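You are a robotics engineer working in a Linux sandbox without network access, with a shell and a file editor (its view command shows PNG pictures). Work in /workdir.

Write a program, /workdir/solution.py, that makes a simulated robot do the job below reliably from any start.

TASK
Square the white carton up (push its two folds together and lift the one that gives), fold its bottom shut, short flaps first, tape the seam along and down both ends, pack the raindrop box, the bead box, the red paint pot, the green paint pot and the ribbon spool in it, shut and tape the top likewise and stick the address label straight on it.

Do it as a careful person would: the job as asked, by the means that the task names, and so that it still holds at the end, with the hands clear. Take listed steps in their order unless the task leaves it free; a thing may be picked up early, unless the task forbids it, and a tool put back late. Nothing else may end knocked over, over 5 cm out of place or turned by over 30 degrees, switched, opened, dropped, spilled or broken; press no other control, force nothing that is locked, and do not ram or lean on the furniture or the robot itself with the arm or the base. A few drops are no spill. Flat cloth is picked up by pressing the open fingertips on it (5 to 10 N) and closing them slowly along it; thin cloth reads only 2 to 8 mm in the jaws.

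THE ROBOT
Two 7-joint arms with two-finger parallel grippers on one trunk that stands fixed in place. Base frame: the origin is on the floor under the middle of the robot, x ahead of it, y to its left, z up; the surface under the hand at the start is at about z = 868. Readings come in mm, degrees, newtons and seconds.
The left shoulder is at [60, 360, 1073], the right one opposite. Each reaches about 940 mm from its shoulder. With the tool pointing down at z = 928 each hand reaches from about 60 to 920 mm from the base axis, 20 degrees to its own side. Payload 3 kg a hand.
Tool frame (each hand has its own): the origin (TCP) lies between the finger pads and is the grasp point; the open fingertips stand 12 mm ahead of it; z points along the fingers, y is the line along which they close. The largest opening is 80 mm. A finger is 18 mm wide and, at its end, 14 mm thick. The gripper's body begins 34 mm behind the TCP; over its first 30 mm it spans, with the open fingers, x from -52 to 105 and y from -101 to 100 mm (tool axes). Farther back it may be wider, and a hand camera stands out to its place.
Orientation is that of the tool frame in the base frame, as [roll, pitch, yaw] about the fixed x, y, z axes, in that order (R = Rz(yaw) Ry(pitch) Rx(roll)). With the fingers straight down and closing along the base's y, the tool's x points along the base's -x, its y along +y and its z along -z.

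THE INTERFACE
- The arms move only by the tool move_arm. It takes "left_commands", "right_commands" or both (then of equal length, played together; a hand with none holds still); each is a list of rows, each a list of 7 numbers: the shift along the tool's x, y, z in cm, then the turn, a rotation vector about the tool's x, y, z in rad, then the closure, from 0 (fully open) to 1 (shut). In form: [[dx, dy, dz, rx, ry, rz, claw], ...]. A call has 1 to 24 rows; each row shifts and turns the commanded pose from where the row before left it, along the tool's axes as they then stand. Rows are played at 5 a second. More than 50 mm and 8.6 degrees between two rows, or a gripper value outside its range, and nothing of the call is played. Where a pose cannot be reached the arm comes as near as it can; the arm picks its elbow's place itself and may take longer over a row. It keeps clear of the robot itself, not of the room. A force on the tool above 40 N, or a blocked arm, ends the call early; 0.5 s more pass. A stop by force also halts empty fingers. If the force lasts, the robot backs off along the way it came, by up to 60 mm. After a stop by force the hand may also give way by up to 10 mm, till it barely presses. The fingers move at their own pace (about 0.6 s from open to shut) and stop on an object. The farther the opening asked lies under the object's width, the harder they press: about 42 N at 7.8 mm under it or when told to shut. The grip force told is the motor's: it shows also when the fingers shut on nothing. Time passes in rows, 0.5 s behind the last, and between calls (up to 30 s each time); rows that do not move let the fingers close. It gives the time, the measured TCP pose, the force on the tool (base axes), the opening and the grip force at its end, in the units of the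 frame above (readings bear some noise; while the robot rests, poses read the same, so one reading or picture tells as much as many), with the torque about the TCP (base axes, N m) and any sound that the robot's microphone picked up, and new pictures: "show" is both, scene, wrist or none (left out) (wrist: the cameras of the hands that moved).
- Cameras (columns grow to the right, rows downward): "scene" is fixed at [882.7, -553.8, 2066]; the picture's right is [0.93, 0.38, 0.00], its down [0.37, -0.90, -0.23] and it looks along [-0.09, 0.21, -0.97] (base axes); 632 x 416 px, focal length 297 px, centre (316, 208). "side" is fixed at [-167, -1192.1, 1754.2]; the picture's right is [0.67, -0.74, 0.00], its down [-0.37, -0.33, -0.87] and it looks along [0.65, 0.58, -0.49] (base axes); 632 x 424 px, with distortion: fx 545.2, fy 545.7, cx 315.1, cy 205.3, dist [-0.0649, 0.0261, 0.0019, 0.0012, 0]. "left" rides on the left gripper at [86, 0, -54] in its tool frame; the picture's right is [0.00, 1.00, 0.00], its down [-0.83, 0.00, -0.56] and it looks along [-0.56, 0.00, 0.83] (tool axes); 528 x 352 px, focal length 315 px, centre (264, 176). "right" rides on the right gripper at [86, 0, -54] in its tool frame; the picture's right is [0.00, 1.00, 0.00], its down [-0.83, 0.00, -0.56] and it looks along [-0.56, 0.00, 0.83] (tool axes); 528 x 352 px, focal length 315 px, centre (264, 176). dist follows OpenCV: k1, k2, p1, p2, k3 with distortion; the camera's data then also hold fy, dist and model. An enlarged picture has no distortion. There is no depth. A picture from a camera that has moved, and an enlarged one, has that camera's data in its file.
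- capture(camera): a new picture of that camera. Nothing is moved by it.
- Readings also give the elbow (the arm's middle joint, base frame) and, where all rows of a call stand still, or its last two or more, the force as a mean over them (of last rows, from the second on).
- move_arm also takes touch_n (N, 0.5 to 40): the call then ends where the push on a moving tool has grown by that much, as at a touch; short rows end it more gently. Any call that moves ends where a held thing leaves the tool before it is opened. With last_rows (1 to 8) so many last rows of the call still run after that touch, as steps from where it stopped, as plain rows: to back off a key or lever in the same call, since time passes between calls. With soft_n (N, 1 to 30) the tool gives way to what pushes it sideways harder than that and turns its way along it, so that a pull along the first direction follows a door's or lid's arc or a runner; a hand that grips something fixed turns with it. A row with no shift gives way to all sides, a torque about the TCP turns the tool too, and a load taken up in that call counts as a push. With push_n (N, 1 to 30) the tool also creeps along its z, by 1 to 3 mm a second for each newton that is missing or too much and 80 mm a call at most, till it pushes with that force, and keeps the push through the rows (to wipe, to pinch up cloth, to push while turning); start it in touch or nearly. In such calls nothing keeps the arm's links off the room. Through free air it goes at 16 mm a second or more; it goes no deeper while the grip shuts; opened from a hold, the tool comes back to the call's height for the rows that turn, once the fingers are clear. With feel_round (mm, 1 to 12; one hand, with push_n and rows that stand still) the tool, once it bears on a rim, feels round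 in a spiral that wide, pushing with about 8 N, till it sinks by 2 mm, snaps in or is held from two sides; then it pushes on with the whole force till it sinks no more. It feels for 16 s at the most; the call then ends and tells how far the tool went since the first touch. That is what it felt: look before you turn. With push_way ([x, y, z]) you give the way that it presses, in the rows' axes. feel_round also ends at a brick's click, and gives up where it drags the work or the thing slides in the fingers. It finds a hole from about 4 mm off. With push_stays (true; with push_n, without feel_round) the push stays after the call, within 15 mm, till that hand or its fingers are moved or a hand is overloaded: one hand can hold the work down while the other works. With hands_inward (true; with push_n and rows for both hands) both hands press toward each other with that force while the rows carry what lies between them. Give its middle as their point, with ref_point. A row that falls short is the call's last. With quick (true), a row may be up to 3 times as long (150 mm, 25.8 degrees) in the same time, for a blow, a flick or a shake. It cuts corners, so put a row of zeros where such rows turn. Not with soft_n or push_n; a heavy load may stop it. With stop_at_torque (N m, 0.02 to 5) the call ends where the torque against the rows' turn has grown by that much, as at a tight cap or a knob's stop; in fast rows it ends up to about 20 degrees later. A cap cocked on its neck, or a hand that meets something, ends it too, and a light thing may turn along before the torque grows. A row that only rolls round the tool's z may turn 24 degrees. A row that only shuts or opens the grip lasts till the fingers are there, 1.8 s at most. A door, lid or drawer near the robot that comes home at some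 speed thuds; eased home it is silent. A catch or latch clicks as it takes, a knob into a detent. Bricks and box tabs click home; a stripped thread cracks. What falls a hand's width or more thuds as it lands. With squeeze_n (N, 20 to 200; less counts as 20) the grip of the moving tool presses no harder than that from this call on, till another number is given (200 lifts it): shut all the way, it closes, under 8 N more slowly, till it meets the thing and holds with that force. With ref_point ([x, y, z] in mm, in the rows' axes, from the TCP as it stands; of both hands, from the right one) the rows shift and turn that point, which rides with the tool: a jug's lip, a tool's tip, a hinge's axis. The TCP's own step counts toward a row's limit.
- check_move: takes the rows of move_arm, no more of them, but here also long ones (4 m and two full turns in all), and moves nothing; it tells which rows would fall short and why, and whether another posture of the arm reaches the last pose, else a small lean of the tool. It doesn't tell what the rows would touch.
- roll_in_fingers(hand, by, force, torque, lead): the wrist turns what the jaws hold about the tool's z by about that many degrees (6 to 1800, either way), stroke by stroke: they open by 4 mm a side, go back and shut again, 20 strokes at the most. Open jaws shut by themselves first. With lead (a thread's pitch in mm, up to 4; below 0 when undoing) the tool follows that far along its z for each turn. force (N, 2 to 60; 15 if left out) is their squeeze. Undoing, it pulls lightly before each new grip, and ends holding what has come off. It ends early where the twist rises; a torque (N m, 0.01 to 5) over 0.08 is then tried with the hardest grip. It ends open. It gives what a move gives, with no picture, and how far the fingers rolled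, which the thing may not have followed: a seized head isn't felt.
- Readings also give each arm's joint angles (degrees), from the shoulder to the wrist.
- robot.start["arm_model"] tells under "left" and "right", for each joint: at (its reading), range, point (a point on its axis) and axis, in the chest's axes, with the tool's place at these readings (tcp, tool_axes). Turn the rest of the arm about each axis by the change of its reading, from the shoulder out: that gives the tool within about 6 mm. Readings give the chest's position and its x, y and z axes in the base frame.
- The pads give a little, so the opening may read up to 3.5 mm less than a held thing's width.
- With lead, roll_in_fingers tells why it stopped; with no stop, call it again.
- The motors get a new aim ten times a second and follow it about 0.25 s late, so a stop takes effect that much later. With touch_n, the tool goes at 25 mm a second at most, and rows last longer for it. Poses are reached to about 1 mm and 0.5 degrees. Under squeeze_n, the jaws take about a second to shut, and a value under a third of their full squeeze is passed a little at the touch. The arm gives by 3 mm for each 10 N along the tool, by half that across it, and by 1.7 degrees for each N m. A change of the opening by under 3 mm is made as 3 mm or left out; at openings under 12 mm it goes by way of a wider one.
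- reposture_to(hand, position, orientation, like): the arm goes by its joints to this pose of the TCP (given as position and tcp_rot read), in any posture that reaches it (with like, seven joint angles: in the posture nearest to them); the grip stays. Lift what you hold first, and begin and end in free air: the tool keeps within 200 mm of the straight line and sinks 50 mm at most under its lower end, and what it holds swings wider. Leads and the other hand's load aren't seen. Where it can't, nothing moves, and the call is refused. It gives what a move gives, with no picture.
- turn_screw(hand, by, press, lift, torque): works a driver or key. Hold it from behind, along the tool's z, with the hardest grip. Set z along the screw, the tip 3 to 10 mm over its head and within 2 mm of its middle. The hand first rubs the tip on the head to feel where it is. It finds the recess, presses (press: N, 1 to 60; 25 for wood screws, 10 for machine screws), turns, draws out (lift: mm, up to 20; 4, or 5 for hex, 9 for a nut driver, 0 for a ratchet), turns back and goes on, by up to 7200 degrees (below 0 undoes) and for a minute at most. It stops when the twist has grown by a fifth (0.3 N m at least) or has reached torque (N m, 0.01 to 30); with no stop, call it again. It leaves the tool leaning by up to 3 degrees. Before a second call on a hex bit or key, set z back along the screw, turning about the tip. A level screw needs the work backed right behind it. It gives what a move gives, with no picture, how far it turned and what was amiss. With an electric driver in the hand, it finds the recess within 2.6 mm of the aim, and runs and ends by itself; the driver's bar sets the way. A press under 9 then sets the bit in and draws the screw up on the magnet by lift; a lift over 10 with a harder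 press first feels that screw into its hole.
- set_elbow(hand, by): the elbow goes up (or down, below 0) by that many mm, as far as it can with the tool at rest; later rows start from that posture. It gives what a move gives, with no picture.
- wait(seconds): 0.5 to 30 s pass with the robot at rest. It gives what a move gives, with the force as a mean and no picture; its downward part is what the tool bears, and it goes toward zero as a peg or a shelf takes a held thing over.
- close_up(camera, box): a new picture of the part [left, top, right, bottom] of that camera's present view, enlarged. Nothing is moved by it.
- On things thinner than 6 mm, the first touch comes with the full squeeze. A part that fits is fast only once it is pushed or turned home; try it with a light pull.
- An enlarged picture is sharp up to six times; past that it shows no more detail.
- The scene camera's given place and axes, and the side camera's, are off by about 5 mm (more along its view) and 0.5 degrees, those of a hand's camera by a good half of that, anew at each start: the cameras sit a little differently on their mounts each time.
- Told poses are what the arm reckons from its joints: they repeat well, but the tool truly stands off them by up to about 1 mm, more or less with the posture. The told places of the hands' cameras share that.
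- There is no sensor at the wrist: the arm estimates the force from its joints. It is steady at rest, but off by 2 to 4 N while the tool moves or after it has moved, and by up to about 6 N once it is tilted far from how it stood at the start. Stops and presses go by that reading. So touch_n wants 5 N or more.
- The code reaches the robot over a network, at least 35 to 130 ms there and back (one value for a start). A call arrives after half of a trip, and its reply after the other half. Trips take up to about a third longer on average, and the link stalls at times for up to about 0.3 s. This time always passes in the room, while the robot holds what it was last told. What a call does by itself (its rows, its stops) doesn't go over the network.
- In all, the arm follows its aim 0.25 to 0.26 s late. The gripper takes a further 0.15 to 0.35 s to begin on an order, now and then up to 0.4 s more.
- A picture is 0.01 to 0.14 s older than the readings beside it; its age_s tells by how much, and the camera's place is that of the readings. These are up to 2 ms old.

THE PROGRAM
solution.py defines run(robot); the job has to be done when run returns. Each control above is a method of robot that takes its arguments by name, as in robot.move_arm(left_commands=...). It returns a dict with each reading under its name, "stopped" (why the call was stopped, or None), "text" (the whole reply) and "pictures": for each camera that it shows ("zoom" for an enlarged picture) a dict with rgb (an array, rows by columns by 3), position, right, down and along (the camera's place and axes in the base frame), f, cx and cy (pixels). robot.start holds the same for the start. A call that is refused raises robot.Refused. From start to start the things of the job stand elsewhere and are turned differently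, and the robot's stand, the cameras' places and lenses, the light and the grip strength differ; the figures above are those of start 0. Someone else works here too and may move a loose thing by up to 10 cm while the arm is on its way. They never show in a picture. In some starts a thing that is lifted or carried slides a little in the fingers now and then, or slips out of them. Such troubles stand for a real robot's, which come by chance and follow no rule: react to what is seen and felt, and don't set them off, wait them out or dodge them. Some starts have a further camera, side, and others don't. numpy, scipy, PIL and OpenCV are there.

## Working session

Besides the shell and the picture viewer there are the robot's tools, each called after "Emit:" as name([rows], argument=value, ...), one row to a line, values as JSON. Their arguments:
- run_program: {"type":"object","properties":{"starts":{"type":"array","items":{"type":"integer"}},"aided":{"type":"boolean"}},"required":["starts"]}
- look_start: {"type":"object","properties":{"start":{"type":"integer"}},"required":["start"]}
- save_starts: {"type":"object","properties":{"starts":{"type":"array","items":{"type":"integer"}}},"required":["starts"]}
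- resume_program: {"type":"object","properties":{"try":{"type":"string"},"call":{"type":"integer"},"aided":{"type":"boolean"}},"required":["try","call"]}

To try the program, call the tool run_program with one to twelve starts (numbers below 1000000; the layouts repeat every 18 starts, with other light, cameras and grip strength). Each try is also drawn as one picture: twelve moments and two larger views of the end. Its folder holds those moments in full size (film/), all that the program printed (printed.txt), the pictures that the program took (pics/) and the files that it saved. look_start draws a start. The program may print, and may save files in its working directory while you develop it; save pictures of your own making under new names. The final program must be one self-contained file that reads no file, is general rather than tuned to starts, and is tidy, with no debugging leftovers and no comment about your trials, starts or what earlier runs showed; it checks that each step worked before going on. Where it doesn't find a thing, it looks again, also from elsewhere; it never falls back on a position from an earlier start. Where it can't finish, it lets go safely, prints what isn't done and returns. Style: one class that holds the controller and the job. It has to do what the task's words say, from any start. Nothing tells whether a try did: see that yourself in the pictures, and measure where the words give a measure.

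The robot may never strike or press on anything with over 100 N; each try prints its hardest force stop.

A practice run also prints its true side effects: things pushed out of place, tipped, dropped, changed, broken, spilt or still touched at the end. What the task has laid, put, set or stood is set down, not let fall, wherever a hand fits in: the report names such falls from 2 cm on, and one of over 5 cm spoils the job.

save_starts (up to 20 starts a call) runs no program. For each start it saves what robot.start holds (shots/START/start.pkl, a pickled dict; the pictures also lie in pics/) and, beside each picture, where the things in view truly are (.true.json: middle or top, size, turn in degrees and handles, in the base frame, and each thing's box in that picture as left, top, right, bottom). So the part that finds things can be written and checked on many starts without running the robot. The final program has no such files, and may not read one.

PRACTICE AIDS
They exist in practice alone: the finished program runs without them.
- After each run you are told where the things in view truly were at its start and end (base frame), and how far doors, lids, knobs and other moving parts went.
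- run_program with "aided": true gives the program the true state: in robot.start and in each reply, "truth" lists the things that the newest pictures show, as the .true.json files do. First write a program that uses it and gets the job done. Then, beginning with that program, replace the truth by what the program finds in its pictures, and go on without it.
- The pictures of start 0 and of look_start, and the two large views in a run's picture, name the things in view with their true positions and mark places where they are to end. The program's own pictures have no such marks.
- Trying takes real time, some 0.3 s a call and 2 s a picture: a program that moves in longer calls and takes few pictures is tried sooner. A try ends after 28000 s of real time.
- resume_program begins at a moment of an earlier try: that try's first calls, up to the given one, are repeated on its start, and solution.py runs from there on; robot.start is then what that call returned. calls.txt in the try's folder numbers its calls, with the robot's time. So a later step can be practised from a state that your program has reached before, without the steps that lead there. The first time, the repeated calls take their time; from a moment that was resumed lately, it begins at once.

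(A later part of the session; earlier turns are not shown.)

Emit:
run_program(starts=[11028,11029,11030,11031,11032,11033,12007,12009,12011,12012,12015,12016])

```text
start 11028: the program ran to its end; ended at 1612 s after 1007 calls; force stops 0; side effects: none; picture: runs/133_start11028/film.png
truly, at the start (base frame, mm): white carton middle [722.0, -260.0, 870.0], turned -100.0 degrees; raindrop box middle [717.0, 5.0, 884.0], turned 70.0 degrees; white carton inside top [683.0, -253.0, 971.0], turned -100.0 degrees; bead box middle [696.0, 186.0, 885.0], turned -41.0 degrees; red paint pot middle [579.0, -47.0, 890.0], turned -54.0 degrees; green paint pot middle [734.0, -83.0, 890.0], turned 150.0 degrees; ribbon spool middle [729.0, 99.0, 881.0], turned 3.0 degrees; address label middle [870.0, 48.0, 943.0], turned -79.0 degrees; white carton back bottom flap middle [593.0, -440.0, 881.0], turned to 0.0 degrees (shut 90.0, open 0.0); white carton right bottom flap middle [595.0, -456.0, 873.0], turned to -0.0 degrees (shut 90.0, open 0.0); white carton front bottom flap middle [627.0, -243.0, 870.0], turned to 0.0 degrees (shut 90.0, open 0.0); white carton left bottom flap middle [633.0, -229.0, 877.0], turned to 0.0 degrees (shut 90.0, open 0.0); white carton back wall middle [688.0, -457.0, 881.0], turned to 178.0 degrees (shut 90.0, open 0.0); white carton left wall middle [725.0, -245.0, 877.0], turned to 2.0 degrees (shut 90.0, open 0.0)
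truly, at the end (base frame, mm): white carton middle [613.0, -68.0, 915.0], turned 7.0 degrees; raindrop box middle [637.0, -224.0, 891.0], turned -173.0 degrees; white carton inside top [625.0, -169.0, 876.0], turned 7.0 degrees; bead box middle [620.0, -94.0, 893.0], turned -83.0 degrees; red paint pot middle [653.0, -152.0, 898.0], turned 43.0 degrees; green paint pot middle [601.0, -158.0, 898.0], turned -38.0 degrees; ribbon spool middle [634.0, -207.0, 920.0], turned -39.0 degrees; address label middle [621.0, -117.0, 963.0], turned -83.0 degrees; white carton left top flap middle [562.0, -175.0, 957.0], turned to 89.8 degrees (shut 90.0, open 0.0)
truly, parts that move: white carton back bottom flap turns from 90 (shut) to 0 (open) degrees: 0 at the start, -23 to 90.2 on the way, 90 at the end; white carton right bottom flap turns from 90 (shut) to 0 (open) degrees: -0 at the start, -0.2 to 106.8 on the way, 89.8 at the end; white carton front bottom flap turns from 90 (shut) to 0 (open) degrees: 0 at the start, -22 to 90.2 on the way, 90 at the end; white carton left bottom flap turns from 90 (shut) to 0 (open) degrees: 0 at the start, 0 to 107.2 on the way, 89.8 at the end; white carton back wall turns from 90 (shut) to 0 (open) degrees: 178 at the start, 77 to 178 on the way, 91.8 at the end; white carton left wall turns from 90 (shut) to 0 (open) degrees: 2 at the start, 2 to 103 on the way, 88.2 at the end; third bench drawer slides from 0 (shut) to 360 (open) mm: 0 at the start, 0 to 0 on the way, 0 at the end; white carton left top flap turns from 90 (shut) to 0 (open) degrees: 0 at the start, -0.1 to 103.2 on the way, 89.8 at the end
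Setback: the raindrop box slipped out
The carton is packed, taped and labelled.

start 11029: the program ran to its end; ended at 1392 s after 912 calls; force stops 0; side effects: none; picture: runs/133_start11029/film.png
truly, at the start (base frame, mm): white carton middle [660.0, -80.0, 870.0], turned -90.0 degrees; raindrop box middle [681.0, 88.0, 884.0], turned 57.0 degrees; white carton inside top [620.0, -80.0, 971.0], turned -90.0 degrees; bead box middle [653.0, 230.0, 885.0], turned -104.0 degrees; red paint pot middle [560.0, 86.0, 890.0], turned 61.0 degrees; green paint pot middle [641.0, 294.0, 890.0], turned 172.0 degrees; ribbon spool middle [526.0, 324.0, 881.0], turned 68.0 degrees; address label middle [808.0, 150.0, 943.0], turned -90.0 degrees; white carton back bottom flap middle [564.0, -280.0, 881.0], turned to 0.0 degrees (shut 90.0, open 0.0); white carton left bottom flap middle [568.0, -65.0, 877.0], turned to 0.0 degrees (shut 90.0, open 0.0); white carton front bottom flap middle [564.0, -80.0, 870.0], turned to 0.0 degrees (shut 90.0, open 0.0); white carton right bottom flap middle [568.0, -295.0, 873.0], turned to -0.0 degrees (shut 90.0, open 0.0); white carton back wall middle [660.0, -280.0, 881.0], turned to 178.0 degrees (shut 90.0, open 0.0); white carton left wall middle [660.0, -65.0, 877.0], turned to 2.0 degrees (shut 90.0, open 0.0); white carton right wall middle [660.0, -295.0, 873.0], turned to 2.0 degrees (shut 90.0, open 0.0); white carton back top flap middle [756.0, -280.0, 881.0], turned to 0.0 degrees (shut 90.0, open 0.0)
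truly, at the end (base frame, mm): white carton middle [600.0, 17.0, 915.0], turned 11.0 degrees; raindrop box middle [633.0, -137.0, 891.0], turned 12.0 degrees; white carton inside top [619.0, -83.0, 876.0], turned 11.0 degrees; bead box middle [608.0, -8.0, 893.0], turned 101.0 degrees; red paint pot middle [647.0, -63.0, 898.0], turned 116.0 degrees; green paint pot middle [593.0, -73.0, 898.0], turned -42.0 degrees; ribbon spool middle [630.0, -120.0, 920.0], turned -11.0 degrees; address label middle [611.0, -31.0, 963.0], turned -79.0 degrees
truly, parts that move: white carton back bottom flap turns from 90 (shut) to 0 (open) degrees: 0 at the start, -22.9 to 90.2 on the way, 90 at the end; white carton left bottom flap turns from 90 (shut) to 0 (open) degrees: 0 at the start, 0 to 107.4 on the way, 89.8 at the end; white carton front bottom flap turns from 90 (shut) to 0 (open) degrees: 0 at the start, -22.4 to 90.2 on the way, 90 at the end; white carton right bottom flap turns from 90 (shut) to 0 (open) degrees: -0 at the start, -0.2 to 106 on the way, 89.8 at the end; white carton back wall turns from 90 (shut) to 0 (open) degrees: 178 at the start, 76.4 to 178 on the way, 91.6 at the end; white carton left wall turns from 90 (shut) to 0 (open) degrees: 2 at the start, 2 to 103.6 on the way, 88.4 at the end; white carton right wall turns from 90 (shut) to 0 (open) degrees: 2 at the start, 2 to 103.6 on the way, 88.4 at the end; white carton back top flap turns from 90 (shut) to 0 (open) degrees: 0 at the start, -18.3 to 90.2 on the way, 89.7 at the end
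The carton is packed, taped and labelled.

start 11030: the program ran to its end; ended at 1397 s after 899 calls; force stops 0; side effects: none; picture: runs/133_start11030/film.png
truly, at the start (base frame, mm): white carton middle [587.0, -229.0, 870.0], turned -91.0 degrees; raindrop box middle [644.0, -29.0, 884.0], turned -102.0 degrees; white carton inside top [547.0, -228.0, 971.0], turned -91.0 degrees; bead box middle [668.0, 90.0, 885.0], turned -113.0 degrees; red paint pot middle [536.0, -44.0, 890.0], turned -139.0 degrees; green paint pot middle [614.0, 173.0, 890.0], turned 144.0 degrees; ribbon spool middle [482.0, 42.0, 881.0], turned 22.0 degrees; address label middle [786.0, -31.0, 943.0], turned -118.0 degrees; white carton left bottom flap middle [495.0, -212.0, 877.0], turned to 0.0 degrees (shut 90.0, open 0.0); white carton front bottom flap middle [490.0, -227.0, 870.0], turned to 0.0 degrees (shut 90.0, open 0.0); white carton back bottom flap middle [486.0, -427.0, 881.0], turned to 0.0 degrees (shut 90.0, open 0.0); white carton left wall middle [587.0, -214.0, 877.0], turned to 2.0 degrees (shut 90.0, open 0.0); white carton right bottom flap middle [490.0, -442.0, 873.0], turned to -0.0 degrees (shut 90.0, open 0.0); white carton back wall middle [582.0, -429.0, 881.0], turned to 178.0 degrees (shut 90.0, open 0.0); white carton right wall middle [582.0, -444.0, 873.0], turned to 2.0 degrees (shut 90.0, open 0.0); white carton left top flap middle [679.0, -216.0, 877.0], turned to 0.0 degrees (shut 90.0, open 0.0)
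truly, at the end (base frame, mm): white carton middle [544.0, -103.0, 915.0], turned 12.0 degrees; raindrop box middle [579.0, -259.0, 891.0], turned -169.0 degrees; white carton inside top [564.0, -202.0, 876.0], turned 12.0 degrees; bead box middle [551.0, -129.0, 893.0], turned 102.0 degrees; red paint pot middle [590.0, -183.0, 898.0], turned -2.0 degrees; green paint pot middle [538.0, -195.0, 898.0], turned -69.0 degrees; ribbon spool middle [575.0, -241.0, 920.0], turned 24.0 degrees; address label middle [554.0, -153.0, 963.0], turned -78.0 degrees; white carton left top flap middle [502.0, -214.0, 957.0], turned to 89.8 degrees (shut 90.0, open 0.0); white carton back top flap middle [581.0, -251.0, 961.0], turned to 89.7 degrees (shut 90.0, open 0.0); white carton left wall middle [453.0, -226.0, 915.0], turned to 88.2 degrees (shut 90.0, open 0.0); white carton back wall middle [591.0, -301.0, 915.0], turned to 91.8 degrees (shut 90.0, open 0.0); open cardboard box middle [717.0, 528.0, 988.0], turned -87.0 degrees
truly, parts that move: white carton left bottom flap turns from 90 (shut) to 0 (open) degrees: 0 at the start, -0.5 to 107.4 on the way, 89.8 at the end; white carton front bottom flap turns from 90 (shut) to 0 (open) degrees: 0 at the start, -21.8 to 90.2 on the way, 90 at the end; white carton back bottom flap turns from 90 (shut) to 0 (open) degrees: 0 at the start, -22.8 to 90.2 on the way, 90 at the end; white carton left wall turns from 90 (shut) to 0 (open) degrees: 2 at the start, 2 to 102.3 on the way, 88.2 at the end; white carton right bottom flap turns from 90 (shut) to 0 (open) degrees: -0 at the start, -1.5 to 105.6 on the way, 89.8 at the end; white carton back wall turns from 90 (shut) to 0 (open) degrees: 178 at the start, 77.7 to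 178 on the way, 91.8 at the end; white carton right wall turns from 90 (shut) to 0 (open) degrees: 2 at the start, 2 to 102.3 on the way, 88.2 at the end; white carton left top flap turns from 90 (shut) to 0 (open) degrees: 0 at the start, 0 to 103.2 on the way, 89.8 at the end
The carton is packed, taped and labelled.

start 11031: the program ran to its end; ended at 1719 s after 1102 calls; force stops 0; side effects: none; picture: runs/133_start11031/film.png
truly, at the start (base frame, mm): white carton middle [659.0, -176.0, 870.0], turned -90.0 degrees; raindrop box middle [560.0, 39.0, 884.0], turned -80.0 degrees; white carton inside top [619.0, -176.0, 971.0], turned -90.0 degrees; bead box middle [550.0, 170.0, 885.0], turned -34.0 degrees; red paint pot middle [541.0, 258.0, 890.0], turned 60.0 degrees; green paint pot middle [674.0, 215.0, 890.0], turned 97.0 degrees; ribbon spool middle [746.0, 258.0, 881.0], turned 1.0 degrees; address label middle [772.0, 88.0, 943.0], turned -104.0 degrees; white carton left bottom flap middle [566.0, -161.0, 877.0], turned to 0.0 degrees (shut 90.0, open 0.0); white carton front bottom flap middle [563.0, -176.0, 870.0], turned to 0.0 degrees (shut 90.0, open 0.0); label feeder middle [794.0, 82.0, 905.0], turned -104.0 degrees; white carton left wall middle [659.0, -161.0, 877.0], turned to 2.0 degrees (shut 90.0, open 0.0); white carton back bottom flap middle [563.0, -376.0, 881.0], turned to 0.0 degrees (shut 90.0, open 0.0); white carton right bottom flap middle [567.0, -391.0, 873.0], turned to -0.0 degrees (shut 90.0, open 0.0); white carton back wall middle [660.0, -376.0, 881.0], turned to 178.0 degrees (shut 90.0, open 0.0); white carton left top flap middle [751.0, -160.0, 877.0], turned to 0.0 degrees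 (shut 90.0, open 0.0)
truly, at the end (base frame, mm): white carton middle [606.0, -24.0, 915.0], turned 10.0 degrees; raindrop box middle [634.0, -181.0, 891.0], turned -171.0 degrees; white carton inside top [623.0, -124.0, 876.0], turned 10.0 degrees; bead box middle [612.0, -54.0, 893.0], turned 100.0 degrees; red paint pot middle [646.0, -113.0, 898.0], turned 142.0 degrees; green paint pot middle [596.0, -120.0, 898.0], turned -117.0 degrees; ribbon spool middle [631.0, -166.0, 920.0], turned -39.0 degrees; address label middle [614.0, -77.0, 963.0], turned -79.0 degrees
truly, parts that move: white carton left bottom flap turns from 90 (shut) to 0 (open) degrees: 0 at the start, 0 to 108.3 on the way, 89.8 at the end; white carton front bottom flap turns from 90 (shut) to 0 (open) degrees: 0 at the start, -24 to 90.2 on the way, 90 at the end; white carton left wall turns from 90 (shut) to 0 (open) degrees: 2 at the start, 2 to 105.1 on the way, 89.9 at the end; white carton back bottom flap turns from 90 (shut) to 0 (open) degrees: 0 at the start, -23.8 to 90.2 on the way, 90 at the end; white carton right bottom flap turns from 90 (shut) to 0 (open) degrees: -0 at the start, -0 to 106.6 on the way, 89.8 at the end; white carton back wall turns from 90 (shut) to 0 (open) degrees: 178 at the start, 74.9 to 178 on the way, 90.1 at the end; white carton left top flap turns from 90 (shut) to 0 (open) degrees: 0 at the start, -0.2 to 103.2 on the way, 89.8 at the end; white carton front top flap turns from 90 (shut) to 0 (open) degrees: 0 at the start, -17 to 90.2 on the way, 90 at the end
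Setback: stopped in row 6 (right hand): the held thing left the tool; the commanded pose is now the measured one
Setback: the red paint pot slipped out
The carton is packed, taped and labelled.

start 11032: the program ran to its end; ended at 1673 s after 1092 calls; force stops 1, the hardest at 42 N; side effects: none; picture: runs/133_start11032/film.png
truly, at the start (base frame, mm): white carton middle [659.0, -290.0, 870.0], turned -108.0 degrees; raindrop box middle [674.0, 168.0, 884.0], turned -52.0 degrees; white carton inside top [622.0, -278.0, 971.0], turned -108.0 degrees; bead box middle [566.0, 32.0, 885.0], turned 126.0 degrees; red paint pot middle [486.0, -194.0, 890.0], turned -109.0 degrees; green paint pot middle [567.0, -48.0, 890.0], turned -76.0 degrees; ribbon spool middle [653.0, -52.0, 881.0], turned -156.0 degrees; address label middle [805.0, -77.0, 943.0], turned -84.0 degrees; white carton back bottom flap middle [506.0, -451.0, 881.0], turned to 0.0 degrees (shut 90.0, open 0.0); white carton right bottom flap middle [505.0, -466.0, 873.0], turned to -0.0 degrees (shut 90.0, open 0.0); open cardboard box middle [717.0, 478.0, 988.0], turned -87.0 degrees; white carton back wall middle [598.0, -480.0, 881.0], turned to 178.0 degrees (shut 90.0, open 0.0); white carton front bottom flap middle [568.0, -261.0, 870.0], turned to 0.0 degrees (shut 90.0, open 0.0); white carton left bottom flap middle [576.0, -247.0, 877.0], turned to 0.0 degrees (shut 90.0, open 0.0); white carton back top flap middle [689.0, -510.0, 881.0], turned to 0.0 degrees (shut 90.0, open 0.0); white carton left wall middle [664.0, -276.0, 877.0], turned to 2.0 degrees (shut 90.0, open 0.0)
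truly, at the end (base frame, mm): white carton middle [497.0, -159.0, 915.0], turned 15.0 degrees; raindrop box middle [541.0, -314.0, 891.0], turned -164.0 degrees; white carton inside top [523.0, -257.0, 876.0], turned 15.0 degrees; bead box middle [507.0, -186.0, 893.0], turned -75.0 degrees; red paint pot middle [549.0, -239.0, 898.0], turned -47.0 degrees; green paint pot middle [494.0, -253.0, 898.0], turned 45.0 degrees; ribbon spool middle [537.0, -296.0, 920.0], turned 129.0 degrees; address label middle [510.0, -211.0, 963.0], turned -75.0 degrees; white carton left top flap middle [462.0, -273.0, 957.0], turned to 89.8 degrees (shut 90.0, open 0.0); white carton back top flap middle [542.0, -306.0, 961.0], turned to 89.6 degrees (shut 90.0, open 0.0); white carton left wall middle [413.0, -287.0, 915.0], turned to 88.5 degrees (shut 90.0, open 0.0); white carton back wall middle [555.0, -355.0, 915.0], turned to 91.5 degrees (shut 90.0, open 0.0); white carton front top flap middle [510.0, -208.0, 961.0], turned to 90.0 degrees (shut 90.0, open 0.0); white carton right top flap middle [590.0, -241.0, 957.0], turned to 89.8 degrees (shut 90.0, open 0.0); white carton left bottom flap middle [462.0, -273.0, 873.0], turned to 89.8 degrees (shut 90.0, open 0.0); open cardboard box middle [717.0, 478.0, 988.0], turned -87.0 degrees
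truly, parts that move: white carton back bottom flap turns from 90 (shut) to 0 (open) degrees: 0 at the start, -23.7 to 90.2 on the way, 90 at the end; white carton right bottom flap turns from 90 (shut) to 0 (open) degrees: -0 at the start, -0 to 107.7 on the way, 89.8 at the end; white carton back wall turns from 90 (shut) to 0 (open) degrees: 178 at the start, 75 to 178 on the way, 91.5 at the end; white carton front bottom flap turns from 90 (shut) to 0 (open) degrees: 0 at the start, -24.6 to 90.2 on the way, 90 at the end; white carton left bottom flap turns from 90 (shut) to 0 (open) degrees: 0 at the start, 0 to 105.9 on the way, 89.8 at the end; white carton back top flap turns from 90 (shut) to 0 (open) degrees: 0 at the start, -18 to 90.2 on the way, 89.6 at the end; white carton left wall turns from 90 (shut) to 0 (open) degrees: 2 at the start, 2 to 105 on the way, 88.5 at the end; third bench drawer slides from 0 (shut) to 360 (open) mm: 0 at the start, 0 to 0 on the way, 0 at the end
Setback: stopped in row 3 (right hand): the force on the tool passed its limit at 42 N (the readings are from after the stop); the commanded pose is now the measured one
The carton is packed, taped and labelled.

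start 11033: the program ran to its end; ended at 1345 s after 908 calls; force stops 0; side effects: none; picture: runs/133_start11033/film.png
truly, at the start (base frame, mm): white carton middle [610.0, -80.0, 870.0], turned -90.0 degrees; raindrop box middle [645.0, 97.0, 884.0], turned 3.0 degrees; white carton inside top [570.0, -80.0, 971.0], turned -90.0 degrees; bead box middle [632.0, 287.0, 885.0], turned 33.0 degrees; red paint pot middle [499.0, 150.0, 890.0], turned -123.0 degrees; green paint pot middle [492.0, 313.0, 890.0], turned 19.0 degrees; ribbon spool middle [479.0, 242.0, 881.0], turned -117.0 degrees; address label middle [758.0, 150.0, 943.0], turned -90.0 degrees; white carton back wall middle [610.0, -280.0, 881.0], turned to 178.0 degrees (shut 90.0, open 0.0); white carton left wall middle [610.0, -65.0, 877.0], turned to 2.0 degrees (shut 90.0, open 0.0); white carton back top flap middle [706.0, -280.0, 881.0], turned to 0.0 degrees (shut 90.0, open 0.0); white carton right wall middle [610.0, -295.0, 873.0], turned to 2.0 degrees (shut 90.0, open 0.0); white carton left top flap middle [702.0, -65.0, 877.0], turned to 0.0 degrees (shut 90.0, open 0.0); white carton back bottom flap middle [514.0, -280.0, 881.0], turned to 0.0 degrees (shut 90.0, open 0.0); white carton front top flap middle [706.0, -80.0, 870.0], turned to 0.0 degrees (shut 90.0, open 0.0); label feeder middle [781.0, 150.0, 905.0], turned -90.0 degrees
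truly, at the end (base frame, mm): white carton middle [551.0, 14.0, 915.0], turned 16.0 degrees; raindrop box middle [600.0, -137.0, 891.0], turned 16.0 degrees; white carton inside top [580.0, -84.0, 876.0], turned 16.0 degrees; bead box middle [564.0, -13.0, 893.0], turned 106.0 degrees; red paint pot middle [606.0, -64.0, 898.0], turned -5.0 degrees; green paint pot middle [556.0, -79.0, 898.0], turned 120.0 degrees; ribbon spool middle [595.0, -121.0, 920.0], turned 169.0 degrees; address label middle [568.0, -35.0, 963.0], turned -73.0 degrees; red tape gun middle [625.0, -516.0, 897.0], turned 11.0 degrees
truly, parts that move: white carton back wall turns from 90 (shut) to 0 (open) degrees: 178 at the start, 75.3 to 178 on the way, 91.8 at the end; white carton left wall turns from 90 (shut) to 0 (open) degrees: 2 at the start, 2 to 104.7 on the way, 88.2 at the end; white carton back top flap turns from 90 (shut) to 0 (open) degrees: 0 at the start, -17.4 to 90.2 on the way, 89.7 at the end; white carton right wall turns from 90 (shut) to 0 (open) degrees: 2 at the start, 2 to 104.7 on the way, 88.2 at the end; white carton left top flap turns from 90 (shut) to 0 (open) degrees: 0 at the start, 0 to 103.2 on the way, 89.8 at the end; white carton back bottom flap turns from 90 (shut) to 0 (open) degrees: 0 at the start, -23.8 to 90.2 on the way, 90 at the end; white carton front top flap turns from 90 (shut) to 0 (open) degrees: 0 at the start, -17.4 to 90.2 on the way, 90 at the end; white carton right bottom flap turns from 90 (shut) to 0 (open) degrees: -0 at the start, -0 to 106.6 on the way, 89.8 at the end
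The carton is packed, taped and labelled.

start 12007: the program ran to its end; ended at 1604 s after 1005 calls; force stops 0; side effects: none; picture: runs/133_start12007/film.png
truly, at the start (base frame, mm): white carton middle [610.0, -237.0, 870.0], turned -89.0 degrees; raindrop box middle [635.0, 225.0, 884.0], turned -89.0 degrees; white carton inside top [571.0, -238.0, 971.0], turned -89.0 degrees; bead box middle [565.0, 88.0, 885.0], turned 86.0 degrees; red paint pot middle [813.0, -142.0, 890.0], turned -177.0 degrees; green paint pot middle [663.0, 37.0, 890.0], turned 67.0 degrees; ribbon spool middle [628.0, -52.0, 881.0], turned -79.0 degrees; address label middle [765.0, 21.0, 943.0], turned -98.0 degrees; white carton back bottom flap middle [518.0, -439.0, 881.0], turned to 0.0 degrees (shut 90.0, open 0.0); white carton back wall middle [615.0, -437.0, 881.0], turned to 178.0 degrees (shut 90.0, open 0.0); white carton right bottom flap middle [523.0, -454.0, 873.0], turned to -0.0 degrees (shut 90.0, open 0.0); white carton left bottom flap middle [518.0, -224.0, 877.0], turned to 0.0 degrees (shut 90.0, open 0.0); white carton front bottom flap middle [514.0, -239.0, 870.0], turned to 0.0 degrees (shut 90.0, open 0.0); white carton left wall middle [610.0, -222.0, 877.0], turned to 2.0 degrees (shut 90.0, open 0.0); label feeder middle [787.0, 18.0, 905.0], turned -98.0 degrees; white carton back top flap middle [711.0, -435.0, 881.0], turned to 0.0 degrees (shut 90.0, open 0.0)
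truly, at the end (base frame, mm): white carton middle [543.0, -95.0, 915.0], turned 12.0 degrees; raindrop box middle [580.0, -250.0, 891.0], turned -167.0 degrees; white carton inside top [564.0, -195.0, 876.0], turned 12.0 degrees; bead box middle [552.0, -124.0, 893.0], turned -78.0 degrees; red paint pot middle [591.0, -179.0, 898.0], turned -71.0 degrees; green paint pot middle [540.0, -190.0, 898.0], turned 58.0 degrees; ribbon spool middle [576.0, -235.0, 920.0], turned -126.0 degrees; address label middle [554.0, -147.0, 963.0], turned -78.0 degrees; white carton left top flap middle [502.0, -207.0, 957.0], turned to 89.8 degrees (shut 90.0, open 0.0); white carton back top flap middle [581.0, -244.0, 961.0], turned to 89.7 degrees (shut 90.0, open 0.0); white carton left wall middle [453.0, -219.0, 915.0], turned to 88.2 degrees (shut 90.0, open 0.0); white carton back wall middle [592.0, -293.0, 915.0], turned to 91.8 degrees (shut 90.0, open 0.0); open cardboard box middle [717.0, 528.0, 988.0], turned -87.0 degrees; red tape gun middle [609.0, -625.0, 897.0], turned 14.0 degrees
truly, parts that move: white carton back bottom flap turns from 90 (shut) to 0 (open) degrees: 0 at the start, -24.5 to 90.2 on the way, 90 at the end; white carton back wall turns from 90 (shut) to 0 (open) degrees: 178 at the start, 74.8 to 178 on the way, 91.8 at the end; white carton right bottom flap turns from 90 (shut) to 0 (open) degrees: -0 at the start, -0 to 106.5 on the way, 89.8 at the end; white carton left bottom flap turns from 90 (shut) to 0 (open) degrees: 0 at the start, 0 to 107.9 on the way, 89.8 at the end; white carton front bottom flap turns from 90 (shut) to 0 (open) degrees: 0 at the start, -24.2 to 90.2 on the way, 90 at the end; white carton left wall turns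 from 90 (shut) to 0 (open) degrees: 2 at the start, 2 to 105.2 on the way, 88.2 at the end; white carton back top flap turns from 90 (shut) to 0 (open) degrees: 0 at the start, -17.5 to 90.2 on the way, 89.7 at the end; white carton left top flap turns from 90 (shut) to 0 (open) degrees: 0 at the start, 0 to 103.2 on the way, 89.8 at the end
The carton is packed, taped and labelled.

start 12009: the program ran to its end; ended at 1526 s after 953 calls; force stops 0; side effects: none; picture: runs/133_start12009/film.png
truly, at the start (base frame, mm): white carton middle [610.0, -245.0, 870.0], turned -93.0 degrees; raindrop box middle [646.0, -61.0, 884.0], turned -24.0 degrees; white carton inside top [571.0, -243.0, 971.0], turned -93.0 degrees; bead box middle [727.0, 40.0, 885.0], turned -145.0 degrees; red paint pot middle [523.0, -16.0, 890.0], turned -58.0 degrees; green paint pot middle [520.0, 229.0, 890.0], turned -169.0 degrees; ribbon spool middle [517.0, 145.0, 881.0], turned -143.0 degrees; address label middle [816.0, -88.0, 943.0], turned -86.0 degrees; white carton left bottom flap middle [519.0, -225.0, 877.0], turned to 0.0 degrees (shut 90.0, open 0.0); white carton front bottom flap middle [514.0, -240.0, 870.0], turned to 0.0 degrees (shut 90.0, open 0.0); white carton back bottom flap middle [504.0, -440.0, 881.0], turned to 0.0 degrees (shut 90.0, open 0.0); white carton left wall middle [611.0, -230.0, 877.0], turned to 2.0 degrees (shut 90.0, open 0.0); white carton right bottom flap middle [507.0, -455.0, 873.0], turned to -0.0 degrees (shut 90.0, open 0.0); white carton back wall middle [600.0, -445.0, 881.0], turned to 178.0 degrees (shut 90.0, open 0.0); white carton right wall middle [599.0, -460.0, 873.0], turned to 2.0 degrees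 (shut 90.0, open 0.0); white carton left top flap middle [703.0, -235.0, 877.0], turned to 0.0 degrees (shut 90.0, open 0.0)
truly, at the end (base frame, mm): white carton middle [506.0, -168.0, 915.0], turned 12.0 degrees; raindrop box middle [543.0, -317.0, 891.0], turned 13.0 degrees; white carton inside top [527.0, -268.0, 876.0], turned 12.0 degrees; bead box middle [516.0, -192.0, 893.0], turned 102.0 degrees; red paint pot middle [556.0, -248.0, 898.0], turned 81.0 degrees; green paint pot middle [504.0, -260.0, 898.0], turned -92.0 degrees; ribbon spool middle [541.0, -304.0, 920.0], turned 140.0 degrees; address label middle [518.0, -217.0, 963.0], turned -78.0 degrees; white carton left top flap middle [465.0, -279.0, 957.0], turned to 89.8 degrees (shut 90.0, open 0.0); white carton back top flap middle [543.0, -317.0, 961.0], turned to 89.7 degrees (shut 90.0, open 0.0); white carton left wall middle [415.0, -291.0, 915.0], turned to 88.2 degrees (shut 90.0, open 0.0); white carton back wall middle [553.0, -366.0, 915.0], turned to 91.8 degrees (shut 90.0, open 0.0); white carton front top flap middle [516.0, -218.0, 961.0], turned to 90.0 degrees (shut 90.0, open 0.0); white carton right top flap middle [595.0, -255.0, 957.0], turned to 89.8 degrees (shut 90.0, open 0.0); white carton left bottom flap middle [465.0, -279.0, 873.0], turned to 89.8 degrees (shut 90.0, open 0.0); open cardboard box middle [717.0, 528.0, 988.0], turned -87.0 degrees
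truly, parts that move: white carton left bottom flap turns from 90 (shut) to 0 (open) degrees: 0 at the start, 0 to 107 on the way, 89.8 at the end; white carton front bottom flap turns from 90 (shut) to 0 (open) degrees: 0 at the start, -23.6 to 90.2 on the way, 90 at the end; white carton back bottom flap turns from 90 (shut) to 0 (open) degrees: 0 at the start, -23.8 to 90.2 on the way, 90 at the end; white carton left wall turns from 90 (shut) to 0 (open) degrees: 2 at the start, 2 to 104.9 on the way, 88.2 at the end; white carton right bottom flap turns from 90 (shut) to 0 (open) degrees: -0 at the start, -0.6 to 106.7 on the way, 89.8 at the end; white carton back wall turns from 90 (shut) to 0 (open) degrees: 178 at the start, 75.1 to 178 on the way, 91.8 at the end; white carton right wall turns from 90 (shut) to 0 (open) degrees: 2 at the start, 2 to 104.9 on the way, 88.2 at the end; white carton left top flap turns from 90 (shut) to 0 (open) degrees: 0 at the start, -0.4 to 103.2 on the way, 89.8 at the end
The carton is packed, taped and labelled.

start 12011: the program ran to its end; ended at 1418 s after 912 calls; force stops 0; side effects: none; picture: runs/133_start12011/film.png
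truly, at the start (base frame, mm): white carton middle [557.0, -238.0, 870.0], turned -89.0 degrees; raindrop box middle [563.0, -57.0, 884.0], turned 42.0 degrees; white carton inside top [518.0, -239.0, 971.0], turned -89.0 degrees; bead box middle [551.0, 173.0, 885.0], turned 36.0 degrees; red paint pot middle [422.0, -64.0, 890.0], turned -17.0 degrees; green paint pot middle [499.0, 43.0, 890.0], turned 160.0 degrees; ribbon spool middle [631.0, 45.0, 881.0], turned 176.0 degrees; address label middle [730.0, 12.0, 943.0], turned -106.0 degrees; white carton left bottom flap middle [465.0, -226.0, 877.0], turned to 0.0 degrees (shut 90.0, open 0.0); white carton front bottom flap middle [461.0, -241.0, 870.0], turned to 0.0 degrees (shut 90.0, open 0.0); white carton left wall middle [557.0, -223.0, 877.0], turned to 2.0 degrees (shut 90.0, open 0.0); white carton back bottom flap middle [466.0, -441.0, 881.0], turned to 0.0 degrees (shut 90.0, open 0.0); white carton left top flap middle [649.0, -221.0, 877.0], turned to 0.0 degrees (shut 90.0, open 0.0); white carton back wall middle [563.0, -438.0, 881.0], turned to 178.0 degrees (shut 90.0, open 0.0); white carton front top flap middle [654.0, -236.0, 870.0], turned to 0.0 degrees (shut 90.0, open 0.0); white carton right bottom flap middle [471.0, -456.0, 873.0], turned to -0.0 degrees (shut 90.0, open 0.0)
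truly, at the end (base frame, mm): white carton middle [517.0, -101.0, 915.0], turned 14.0 degrees; raindrop box middle [559.0, -254.0, 891.0], turned 14.0 degrees; white carton inside top [542.0, -200.0, 876.0], turned 14.0 degrees; bead box middle [527.0, -129.0, 893.0], turned 104.0 degrees; red paint pot middle [567.0, -182.0, 898.0], turned 63.0 degrees; green paint pot middle [516.0, -194.0, 898.0], turned -48.0 degrees; ribbon spool middle [554.0, -238.0, 920.0], turned 100.0 degrees; address label middle [532.0, -151.0, 963.0], turned -76.0 degrees; open cardboard box middle [667.0, 528.0, 988.0], turned -87.0 degrees; white carton left top flap middle [480.0, -214.0, 957.0], turned to 89.8 degrees (shut 90.0, open 0.0); white carton back top flap middle [559.0, -248.0, 961.0], turned to 89.7 degrees (shut 90.0, open 0.0); white carton left wall middle [431.0, -228.0, 915.0], turned to 88.5 degrees (shut 90.0, open 0.0); white carton back wall middle [572.0, -297.0, 915.0], turned to 91.5 degrees (shut 90.0, open 0.0); red tape gun middle [568.0, -633.0, 897.0], turned 15.0 degrees
truly, parts that move: white carton left bottom flap turns from 90 (shut) to 0 (open) degrees: 0 at the start, 0 to 108.2 on the way, 89.8 at the end; white carton front bottom flap turns from 90 (shut) to 0 (open) degrees: 0 at the start, -22.5 to 90.2 on the way, 90 at the end; white carton left wall turns from 90 (shut) to 0 (open) degrees: 2 at the start, 2 to 103.7 on the way, 88.5 at the end; white carton back bottom flap turns from 90 (shut) to 0 (open) degrees: 0 at the start, -22.7 to 90.2 on the way, 90 at the end; white carton left top flap turns from 90 (shut) to 0 (open) degrees: 0 at the start, 0 to 103.2 on the way, 89.8 at the end; white carton back wall turns from 90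 (shut) to 0 (open) degrees: 178 at the start, 76.3 to 178 on the way, 91.5 at the end; white carton front top flap turns from 90 (shut) to 0 (open) degrees: 0 at the start, -17.3 to 90.2 on the way, 90 at the end; white carton right bottom flap turns from 90 (shut) to 0 (open) degrees: -0 at the start, -0.6 to 105.9 on the way, 89.8 at the end
The carton is packed, taped and labelled.

start 12012: the program ran to its end; ended at 1455 s after 923 calls; force stops 0; side effects: none; picture: runs/133_start12012/film.png
truly, at the start (base frame, mm): raindrop box middle [562.0, 49.0, 884.0], turned 16.0 degrees; white carton inside top [462.0, -167.0, 971.0], turned -83.0 degrees; bead box middle [624.0, 168.0, 885.0], turned 13.0 degrees; red paint pot middle [436.0, 92.0, 890.0], turned -82.0 degrees; green paint pot middle [586.0, 300.0, 890.0], turned -89.0 degrees; ribbon spool middle [449.0, 185.0, 881.0], turned 75.0 degrees; address label middle [749.0, 120.0, 943.0], turned -64.0 degrees; white carton back top flap middle [621.0, -349.0, 881.0], turned to 0.0 degrees (shut 90.0, open 0.0); white carton back wall middle [525.0, -360.0, 881.0], turned to 178.0 degrees (shut 90.0, open 0.0); label feeder middle [770.0, 130.0, 905.0], turned -64.0 degrees; white carton right wall middle [527.0, -376.0, 873.0], turned to 2.0 degrees (shut 90.0, open 0.0); white carton back bottom flap middle [430.0, -372.0, 881.0], turned to 0.0 degrees (shut 90.0, open 0.0); white carton right bottom flap middle [435.0, -386.0, 873.0], turned to -0.0 degrees (shut 90.0, open 0.0); white carton left top flap middle [591.0, -136.0, 877.0], turned to 0.0 degrees (shut 90.0, open 0.0); white carton front top flap middle [597.0, -150.0, 870.0], turned to 0.0 degrees (shut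 90.0, open 0.0); white carton left wall middle [500.0, -147.0, 877.0], turned to 2.0 degrees (shut 90.0, open 0.0)
truly, at the end (base frame, mm): white carton middle [527.0, -48.0, 915.0], turned 16.0 degrees; raindrop box middle [576.0, -201.0, 891.0], turned 16.0 degrees; white carton inside top [555.0, -146.0, 876.0], turned 16.0 degrees; bead box middle [538.0, -75.0, 893.0], turned 107.0 degrees; red paint pot middle [580.0, -127.0, 898.0], turned -19.0 degrees; green paint pot middle [530.0, -142.0, 898.0], turned 63.0 degrees; ribbon spool middle [571.0, -184.0, 920.0], turned 61.0 degrees; address label middle [542.0, -96.0, 963.0], turned -73.0 degrees; red tape gun middle [558.0, -542.0, 897.0], turned 9.0 degrees; open cardboard box middle [667.0, 628.0, 988.0], turned -87.0 degrees; white carton left top flap middle [494.0, -163.0, 957.0], turned to 89.8 degrees (shut 90.0, open 0.0); white carton back top flap middle [574.0, -194.0, 961.0], turned to 89.7 degrees (shut 90.0, open 0.0); white carton left wall middle [446.0, -178.0, 915.0], turned to 88.6 degrees (shut 90.0, open 0.0); white carton back wall middle [589.0, -242.0, 915.0], turned to 91.4 degrees (shut 90.0, open 0.0)
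truly, parts that move: white carton back top flap turns from 90 (shut) to 0 (open) degrees: 0 at the start, -17.5 to 90.2 on the way, 89.7 at the end; white carton back wall turns from 90 (shut) to 0 (open) degrees: 178 at the start, 75.8 to 178 on the way, 91.4 at the end; white carton right wall turns from 90 (shut) to 0 (open) degrees: 2 at the start, 2 to 104.2 on the way, 88.6 at the end; white carton back bottom flap turns from 90 (shut) to 0 (open) degrees: 0 at the start, -24.3 to 90.2 on the way, 90 at the end; white carton right bottom flap turns from 90 (shut) to 0 (open) degrees: -0 at the start, -0.4 to 106.3 on the way, 89.8 at the end; white carton left top flap turns from 90 (shut) to 0 (open) degrees: 0 at the start, -0.3 to 103.2 on the way, 89.8 at the end; white carton front top flap turns from 90 (shut) to 0 (open) degrees: 0 at the start, -17.6 to 90.2 on the way, 90 at the end; white carton left wall turns from 90 (shut) to 0 (open) degrees: 2 at the start, 2 to 104.2 on the way, 88.6 at the end
The carton is packed, taped and labelled.

start 12015: the program ran to its end; ended at 1496 s after 975 calls; force stops 0; side effects: none; picture: runs/133_start12015/film.png
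truly, at the start (base frame, mm): white carton middle [725.0, -197.0, 870.0], turned -104.0 degrees; raindrop box middle [730.0, 9.0, 884.0], turned 17.0 degrees; white carton inside top [687.0, -187.0, 971.0], turned -104.0 degrees; bead box middle [701.0, 164.0, 885.0], turned -5.0 degrees; red paint pot middle [647.0, 241.0, 890.0], turned 9.0 degrees; green paint pot middle [520.0, 59.0, 890.0], turned 46.0 degrees; ribbon spool middle [606.0, 117.0, 881.0], turned -147.0 degrees; address label middle [871.0, -29.0, 943.0], turned -88.0 degrees; white carton back bottom flap middle [582.0, -366.0, 881.0], turned to 0.0 degrees (shut 90.0, open 0.0); white carton right bottom flap middle [582.0, -382.0, 873.0], turned to -0.0 degrees (shut 90.0, open 0.0); white carton back wall middle [676.0, -390.0, 881.0], turned to 178.0 degrees (shut 90.0, open 0.0); white carton right wall middle [672.0, -405.0, 873.0], turned to 2.0 degrees (shut 90.0, open 0.0); white carton left bottom flap middle [640.0, -159.0, 877.0], turned to 0.0 degrees (shut 90.0, open 0.0); white carton front bottom flap middle [632.0, -173.0, 870.0], turned to 0.0 degrees (shut 90.0, open 0.0); white carton left wall middle [729.0, -182.0, 877.0], turned to 2.0 degrees (shut 90.0, open 0.0); white carton back top flap middle [769.0, -414.0, 881.0], turned to 0.0 degrees (shut 90.0, open 0.0)
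truly, at the end (base frame, mm): white carton middle [573.0, -99.0, 915.0], turned 9.0 degrees; raindrop box middle [598.0, -258.0, 891.0], turned 9.0 degrees; white carton inside top [590.0, -200.0, 876.0], turned 9.0 degrees; bead box middle [577.0, -130.0, 893.0], turned -81.0 degrees; red paint pot middle [613.0, -187.0, 898.0], turned 63.0 degrees; green paint pot middle [561.0, -196.0, 898.0], turned -130.0 degrees; ribbon spool middle [594.0, -242.0, 920.0], turned 102.0 degrees; address label middle [582.0, -150.0, 963.0], turned -81.0 degrees; white carton left top flap middle [525.0, -210.0, 957.0], turned to 89.8 degrees (shut 90.0, open 0.0); white carton back top flap middle [599.0, -250.0, 961.0], turned to 89.7 degrees (shut 90.0, open 0.0); white carton left wall middle [475.0, -219.0, 915.0], turned to 89.7 degrees (shut 90.0, open 0.0); white carton back wall middle [607.0, -300.0, 915.0], turned to 90.3 degrees (shut 90.0, open 0.0)
truly, parts that move: white carton back bottom flap turns from 90 (shut) to 0 (open) degrees: 0 at the start, -23.3 to 90.2 on the way, 90 at the end; white carton right bottom flap turns from 90 (shut) to 0 (open) degrees: -0 at the start, -0.3 to 106.5 on the way, 89.8 at the end; white carton back wall turns from 90 (shut) to 0 (open) degrees: 178 at the start, 75.6 to 178 on the way, 90.3 at the end; white carton right wall turns from 90 (shut) to 0 (open) degrees: 2 at the start, 2 to 104.4 on the way, 89.7 at the end; white carton left bottom flap turns from 90 (shut) to 0 (open) degrees: 0 at the start, 0 to 107.1 on the way, 89.8 at the end; white carton front bottom flap turns from 90 (shut) to 0 (open) degrees: 0 at the start, -23.4 to 90.2 on the way, 90 at the end; white carton left wall turns from 90 (shut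) to 0 (open) degrees: 2 at the start, 2 to 104.4 on the way, 89.7 at the end; white carton back top flap turns from 90 (shut) to 0 (open) degrees: 0 at the start, -17.2 to 90.2 on the way, 89.7 at the end
Setback: the bead box slipped out
The carton is packed, taped and labelled.

start 12016: the program ran to its end; ended at 1515 s after 943 calls; force stops 0; side effects: none; picture: runs/133_start12016/film.png
truly, at the start (base frame, mm): white carton middle [648.0, -262.0, 870.0], turned -92.0 degrees; raindrop box middle [709.0, -88.0, 884.0], turned 175.0 degrees; white carton inside top [608.0, -260.0, 971.0], turned -92.0 degrees; bead box middle [573.0, 106.0, 885.0], turned -63.0 degrees; red paint pot middle [564.0, -9.0, 890.0], turned -129.0 degrees; green paint pot middle [482.0, 126.0, 890.0], turned 12.0 degrees; ribbon spool middle [481.0, -62.0, 881.0], turned 162.0 degrees; address label middle [753.0, 78.0, 943.0], turned -62.0 degrees; white carton back bottom flap middle [544.0, -458.0, 881.0], turned to 0.0 degrees (shut 90.0, open 0.0); white carton left bottom flap middle [556.0, -243.0, 877.0], turned to 0.0 degrees (shut 90.0, open 0.0); white carton front bottom flap middle [552.0, -258.0, 870.0], turned to 0.0 degrees (shut 90.0, open 0.0); label feeder middle [773.0, 88.0, 905.0], turned -62.0 degrees; white carton back wall middle [640.0, -461.0, 881.0], turned to 178.0 degrees (shut 90.0, open 0.0); white carton left wall middle [649.0, -247.0, 877.0], turned to 2.0 degrees (shut 90.0, open 0.0); white carton left top flap middle [741.0, -250.0, 877.0], turned to 0.0 degrees (shut 90.0, open 0.0); white carton back top flap middle [736.0, -465.0, 881.0], turned to 0.0 degrees (shut 90.0, open 0.0)
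truly, at the end (base frame, mm): white carton middle [545.0, -89.0, 915.0], turned 13.0 degrees; raindrop box middle [584.0, -242.0, 891.0], turned 12.0 degrees; white carton inside top [568.0, -188.0, 876.0], turned 13.0 degrees; bead box middle [556.0, -116.0, 893.0], turned 103.0 degrees; red paint pot middle [594.0, -170.0, 898.0], turned 17.0 degrees; green paint pot middle [542.0, -182.0, 898.0], turned 160.0 degrees; ribbon spool middle [580.0, -226.0, 920.0], turned 124.0 degrees; address label middle [557.0, -140.0, 963.0], turned -77.0 degrees; white carton left top flap middle [506.0, -201.0, 957.0], turned to 89.8 degrees (shut 90.0, open 0.0); white carton back top flap middle [585.0, -237.0, 961.0], turned to 89.7 degrees (shut 90.0, open 0.0); white carton left wall middle [456.0, -213.0, 915.0], turned to 88.2 degrees (shut 90.0, open 0.0); white carton back wall middle [596.0, -286.0, 915.0], turned to 91.8 degrees (shut 90.0, open 0.0); open cardboard box middle [717.0, 528.0, 988.0], turned -87.0 degrees
truly, parts that move: white carton back bottom flap turns from 90 (shut) to 0 (open) degrees: 0 at the start, -22 to 90.2 on the way, 90 at the end; white carton left bottom flap turns from 90 (shut) to 0 (open) degrees: 0 at the start, -1 to 106.9 on the way, 89.8 at the end; white carton front bottom flap turns from 90 (shut) to 0 (open) degrees: 0 at the start, -20.5 to 90.2 on the way, 90 at the end; white carton back wall turns from 90 (shut) to 0 (open) degrees: 178 at the start, 77.5 to 178 on the way, 91.8 at the end; white carton left wall turns from 90 (shut) to 0 (open) degrees: 2 at the start, 2 to 102.5 on the way, 88.2 at the end; white carton left top flap turns from 90 (shut) to 0 (open) degrees: 0 at the start, 0 to 103.2 on the way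, 89.8 at the end; white carton back top flap turns from 90 (shut) to 0 (open) degrees: 0 at the start, -17.1 to 90.2 on the way, 89.7 at the end; white carton right bottom flap turns from 90 (shut) to 0 (open) degrees: -0 at the start, -1.5 to 105.5 on the way, 89.8 at the end
The carton is packed, taped and labelled.
```

```bash
cd /workdir/dev; python3 chk2.py 133_start110; cp ../pics/s.png ../pics/s1.png; python3 chk2.py 133_start120; cp ../pics/s.png ../pics/s2.png; ls ../runs/133_start11032/pics | grep png | tr '\n' ' '; echo; ls ../runs/133_start11031/pics | grep png | tr '\n' ' '
```

```text
/workdir/runs/133_start11028 [481, 976]
/workdir/runs/133_start11029 [448, 910]
/workdir/runs/133_start11030 [437, 896]
/workdir/runs/133_start11031 [449, 1098]
/workdir/runs/133_start11032 [487, 1062]
/workdir/runs/133_start11033 [447, 903]
/workdir/runs/133_start12007 [433, 1000]
/workdir/runs/133_start12009 [446, 926]
/workdir/runs/133_start12011 [428, 904]
/workdir/runs/133_start12012 [423, 896]
/workdir/runs/133_start12015 [456, 944]
/workdir/runs/133_start12016 [458, 936]
000_left.png 000_right.png 000_scene.png 000_side.png 005_left.png 006_right.png 008_left.png 009_right.png 011_left.png 012_right.png 016_left.png 018_left.png 022_left.png 029_left.png 034_left.png 056_left.png 058_left.png 065_right.png 089_left.png 091_left.png 097_right.png 1061_left.png 1062_right.png 1066_right.png 1071_right.png 1097_left.png 1098_right.png 1101_left.png 1107_left.png 1156_left.png 1157_right.png 120_left.png 123_right.png 127_right.png 149_left.png 153_left.png 154_right.png 180_left.png 181_right.png 185_left.png 186_right.png 264_left.png 265_right.png 295_left.png 296_right.png 365_left.png 366_right.png 369_right.png 390_right.png 393_right.png 398_right.png 402_right.png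 404_right.png 406_right.png 420_right.png 486_left.png 487_right.png 491_right.png 496_right.png 564_left.png 565_right.png 569_left.png 571_left.png 573_left.png 575_left.png 577_left.png 580_left.png 581_right.png 607_left.png 608_right.png 612_left.png 631_left.png 634_left.png 654_left.png 657_left.png 676_left.png 681_left.png 699_left.png 702_left.png 722_left.png 727_left.png 728_right.png 755_left.png 756_right.png 829_left.png 830_right.png 833_right.png 851_right.png 854_right.png 859_right.png 863_right.png 865_right.png 867_right.png 881_right.png 944_left.png 945_right.png 948_left.png 949_right.png 952_right.png 968_right.png 971_right.png 976_right.png 979_right.png 981_right.png 983_right.png 995_right.png 
000_left.png 000_right.png 000_scene.png 000_side.png 005_left.png 006_right.png 008_left.png 009_right.png 011_left.png 012_right.png 016_left.png 018_left.png 021_left.png 023_left.png 025_left.png 029_left.png 052_left.png 056_left.png 057_right.png 088_left.png 089_right.png 095_left.png 096_right.png 1003_right.png 1006_right.png 1011_right.png 1014_right.png 1016_right.png 1018_right.png 1033_right.png 1097_left.png 1098_right.png 1102_right.png 1107_right.png 1112_left.png 1118_left.png 1166_left.png 1167_right.png 181_left.png 182_right.png 211_left.png 212_right.png 285_left.png 286_right.png 289_right.png 308_right.png 312_right.png 317_right.png 327_left.png 328_right.png 331_left.png 332_right.png 335_right.png 337_right.png 357_right.png 360_right.png 366_right.png 369_right.png 371_right.png 373_right.png 387_right.png 448_left.png 449_right.png 453_right.png 459_right.png 461_right.png 527_left.png 528_right.png 531_left.png 533_left.png 535_left.png 537_left.png 539_left.png 543_left.png 544_right.png 570_left.png 571_right.png 575_left.png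 594_left.png 597_left.png 616_left.png 619_left.png 627_left.png 630_left.png 633_left.png 639_left.png 640_right.png 644_left.png 647_left.png 651_left.png 652_right.png 676_left.png 677_right.png 681_left.png 691_left.png 692_right.png 716_left.png 717_right.png 721_left.png 725_left.png 729_left.png 730_right.png 753_left.png 754_right.png 759_left.png 779_left.png 780_right.png 804_left.png 805_right.png 809_left.png 828_left.png 832_left.png 850_left.png 853_left.png 873_left.png 878_left.png 879_right.png 907_left.png 908_right.png 979_left.png 980_right.png 983_right.png 
```

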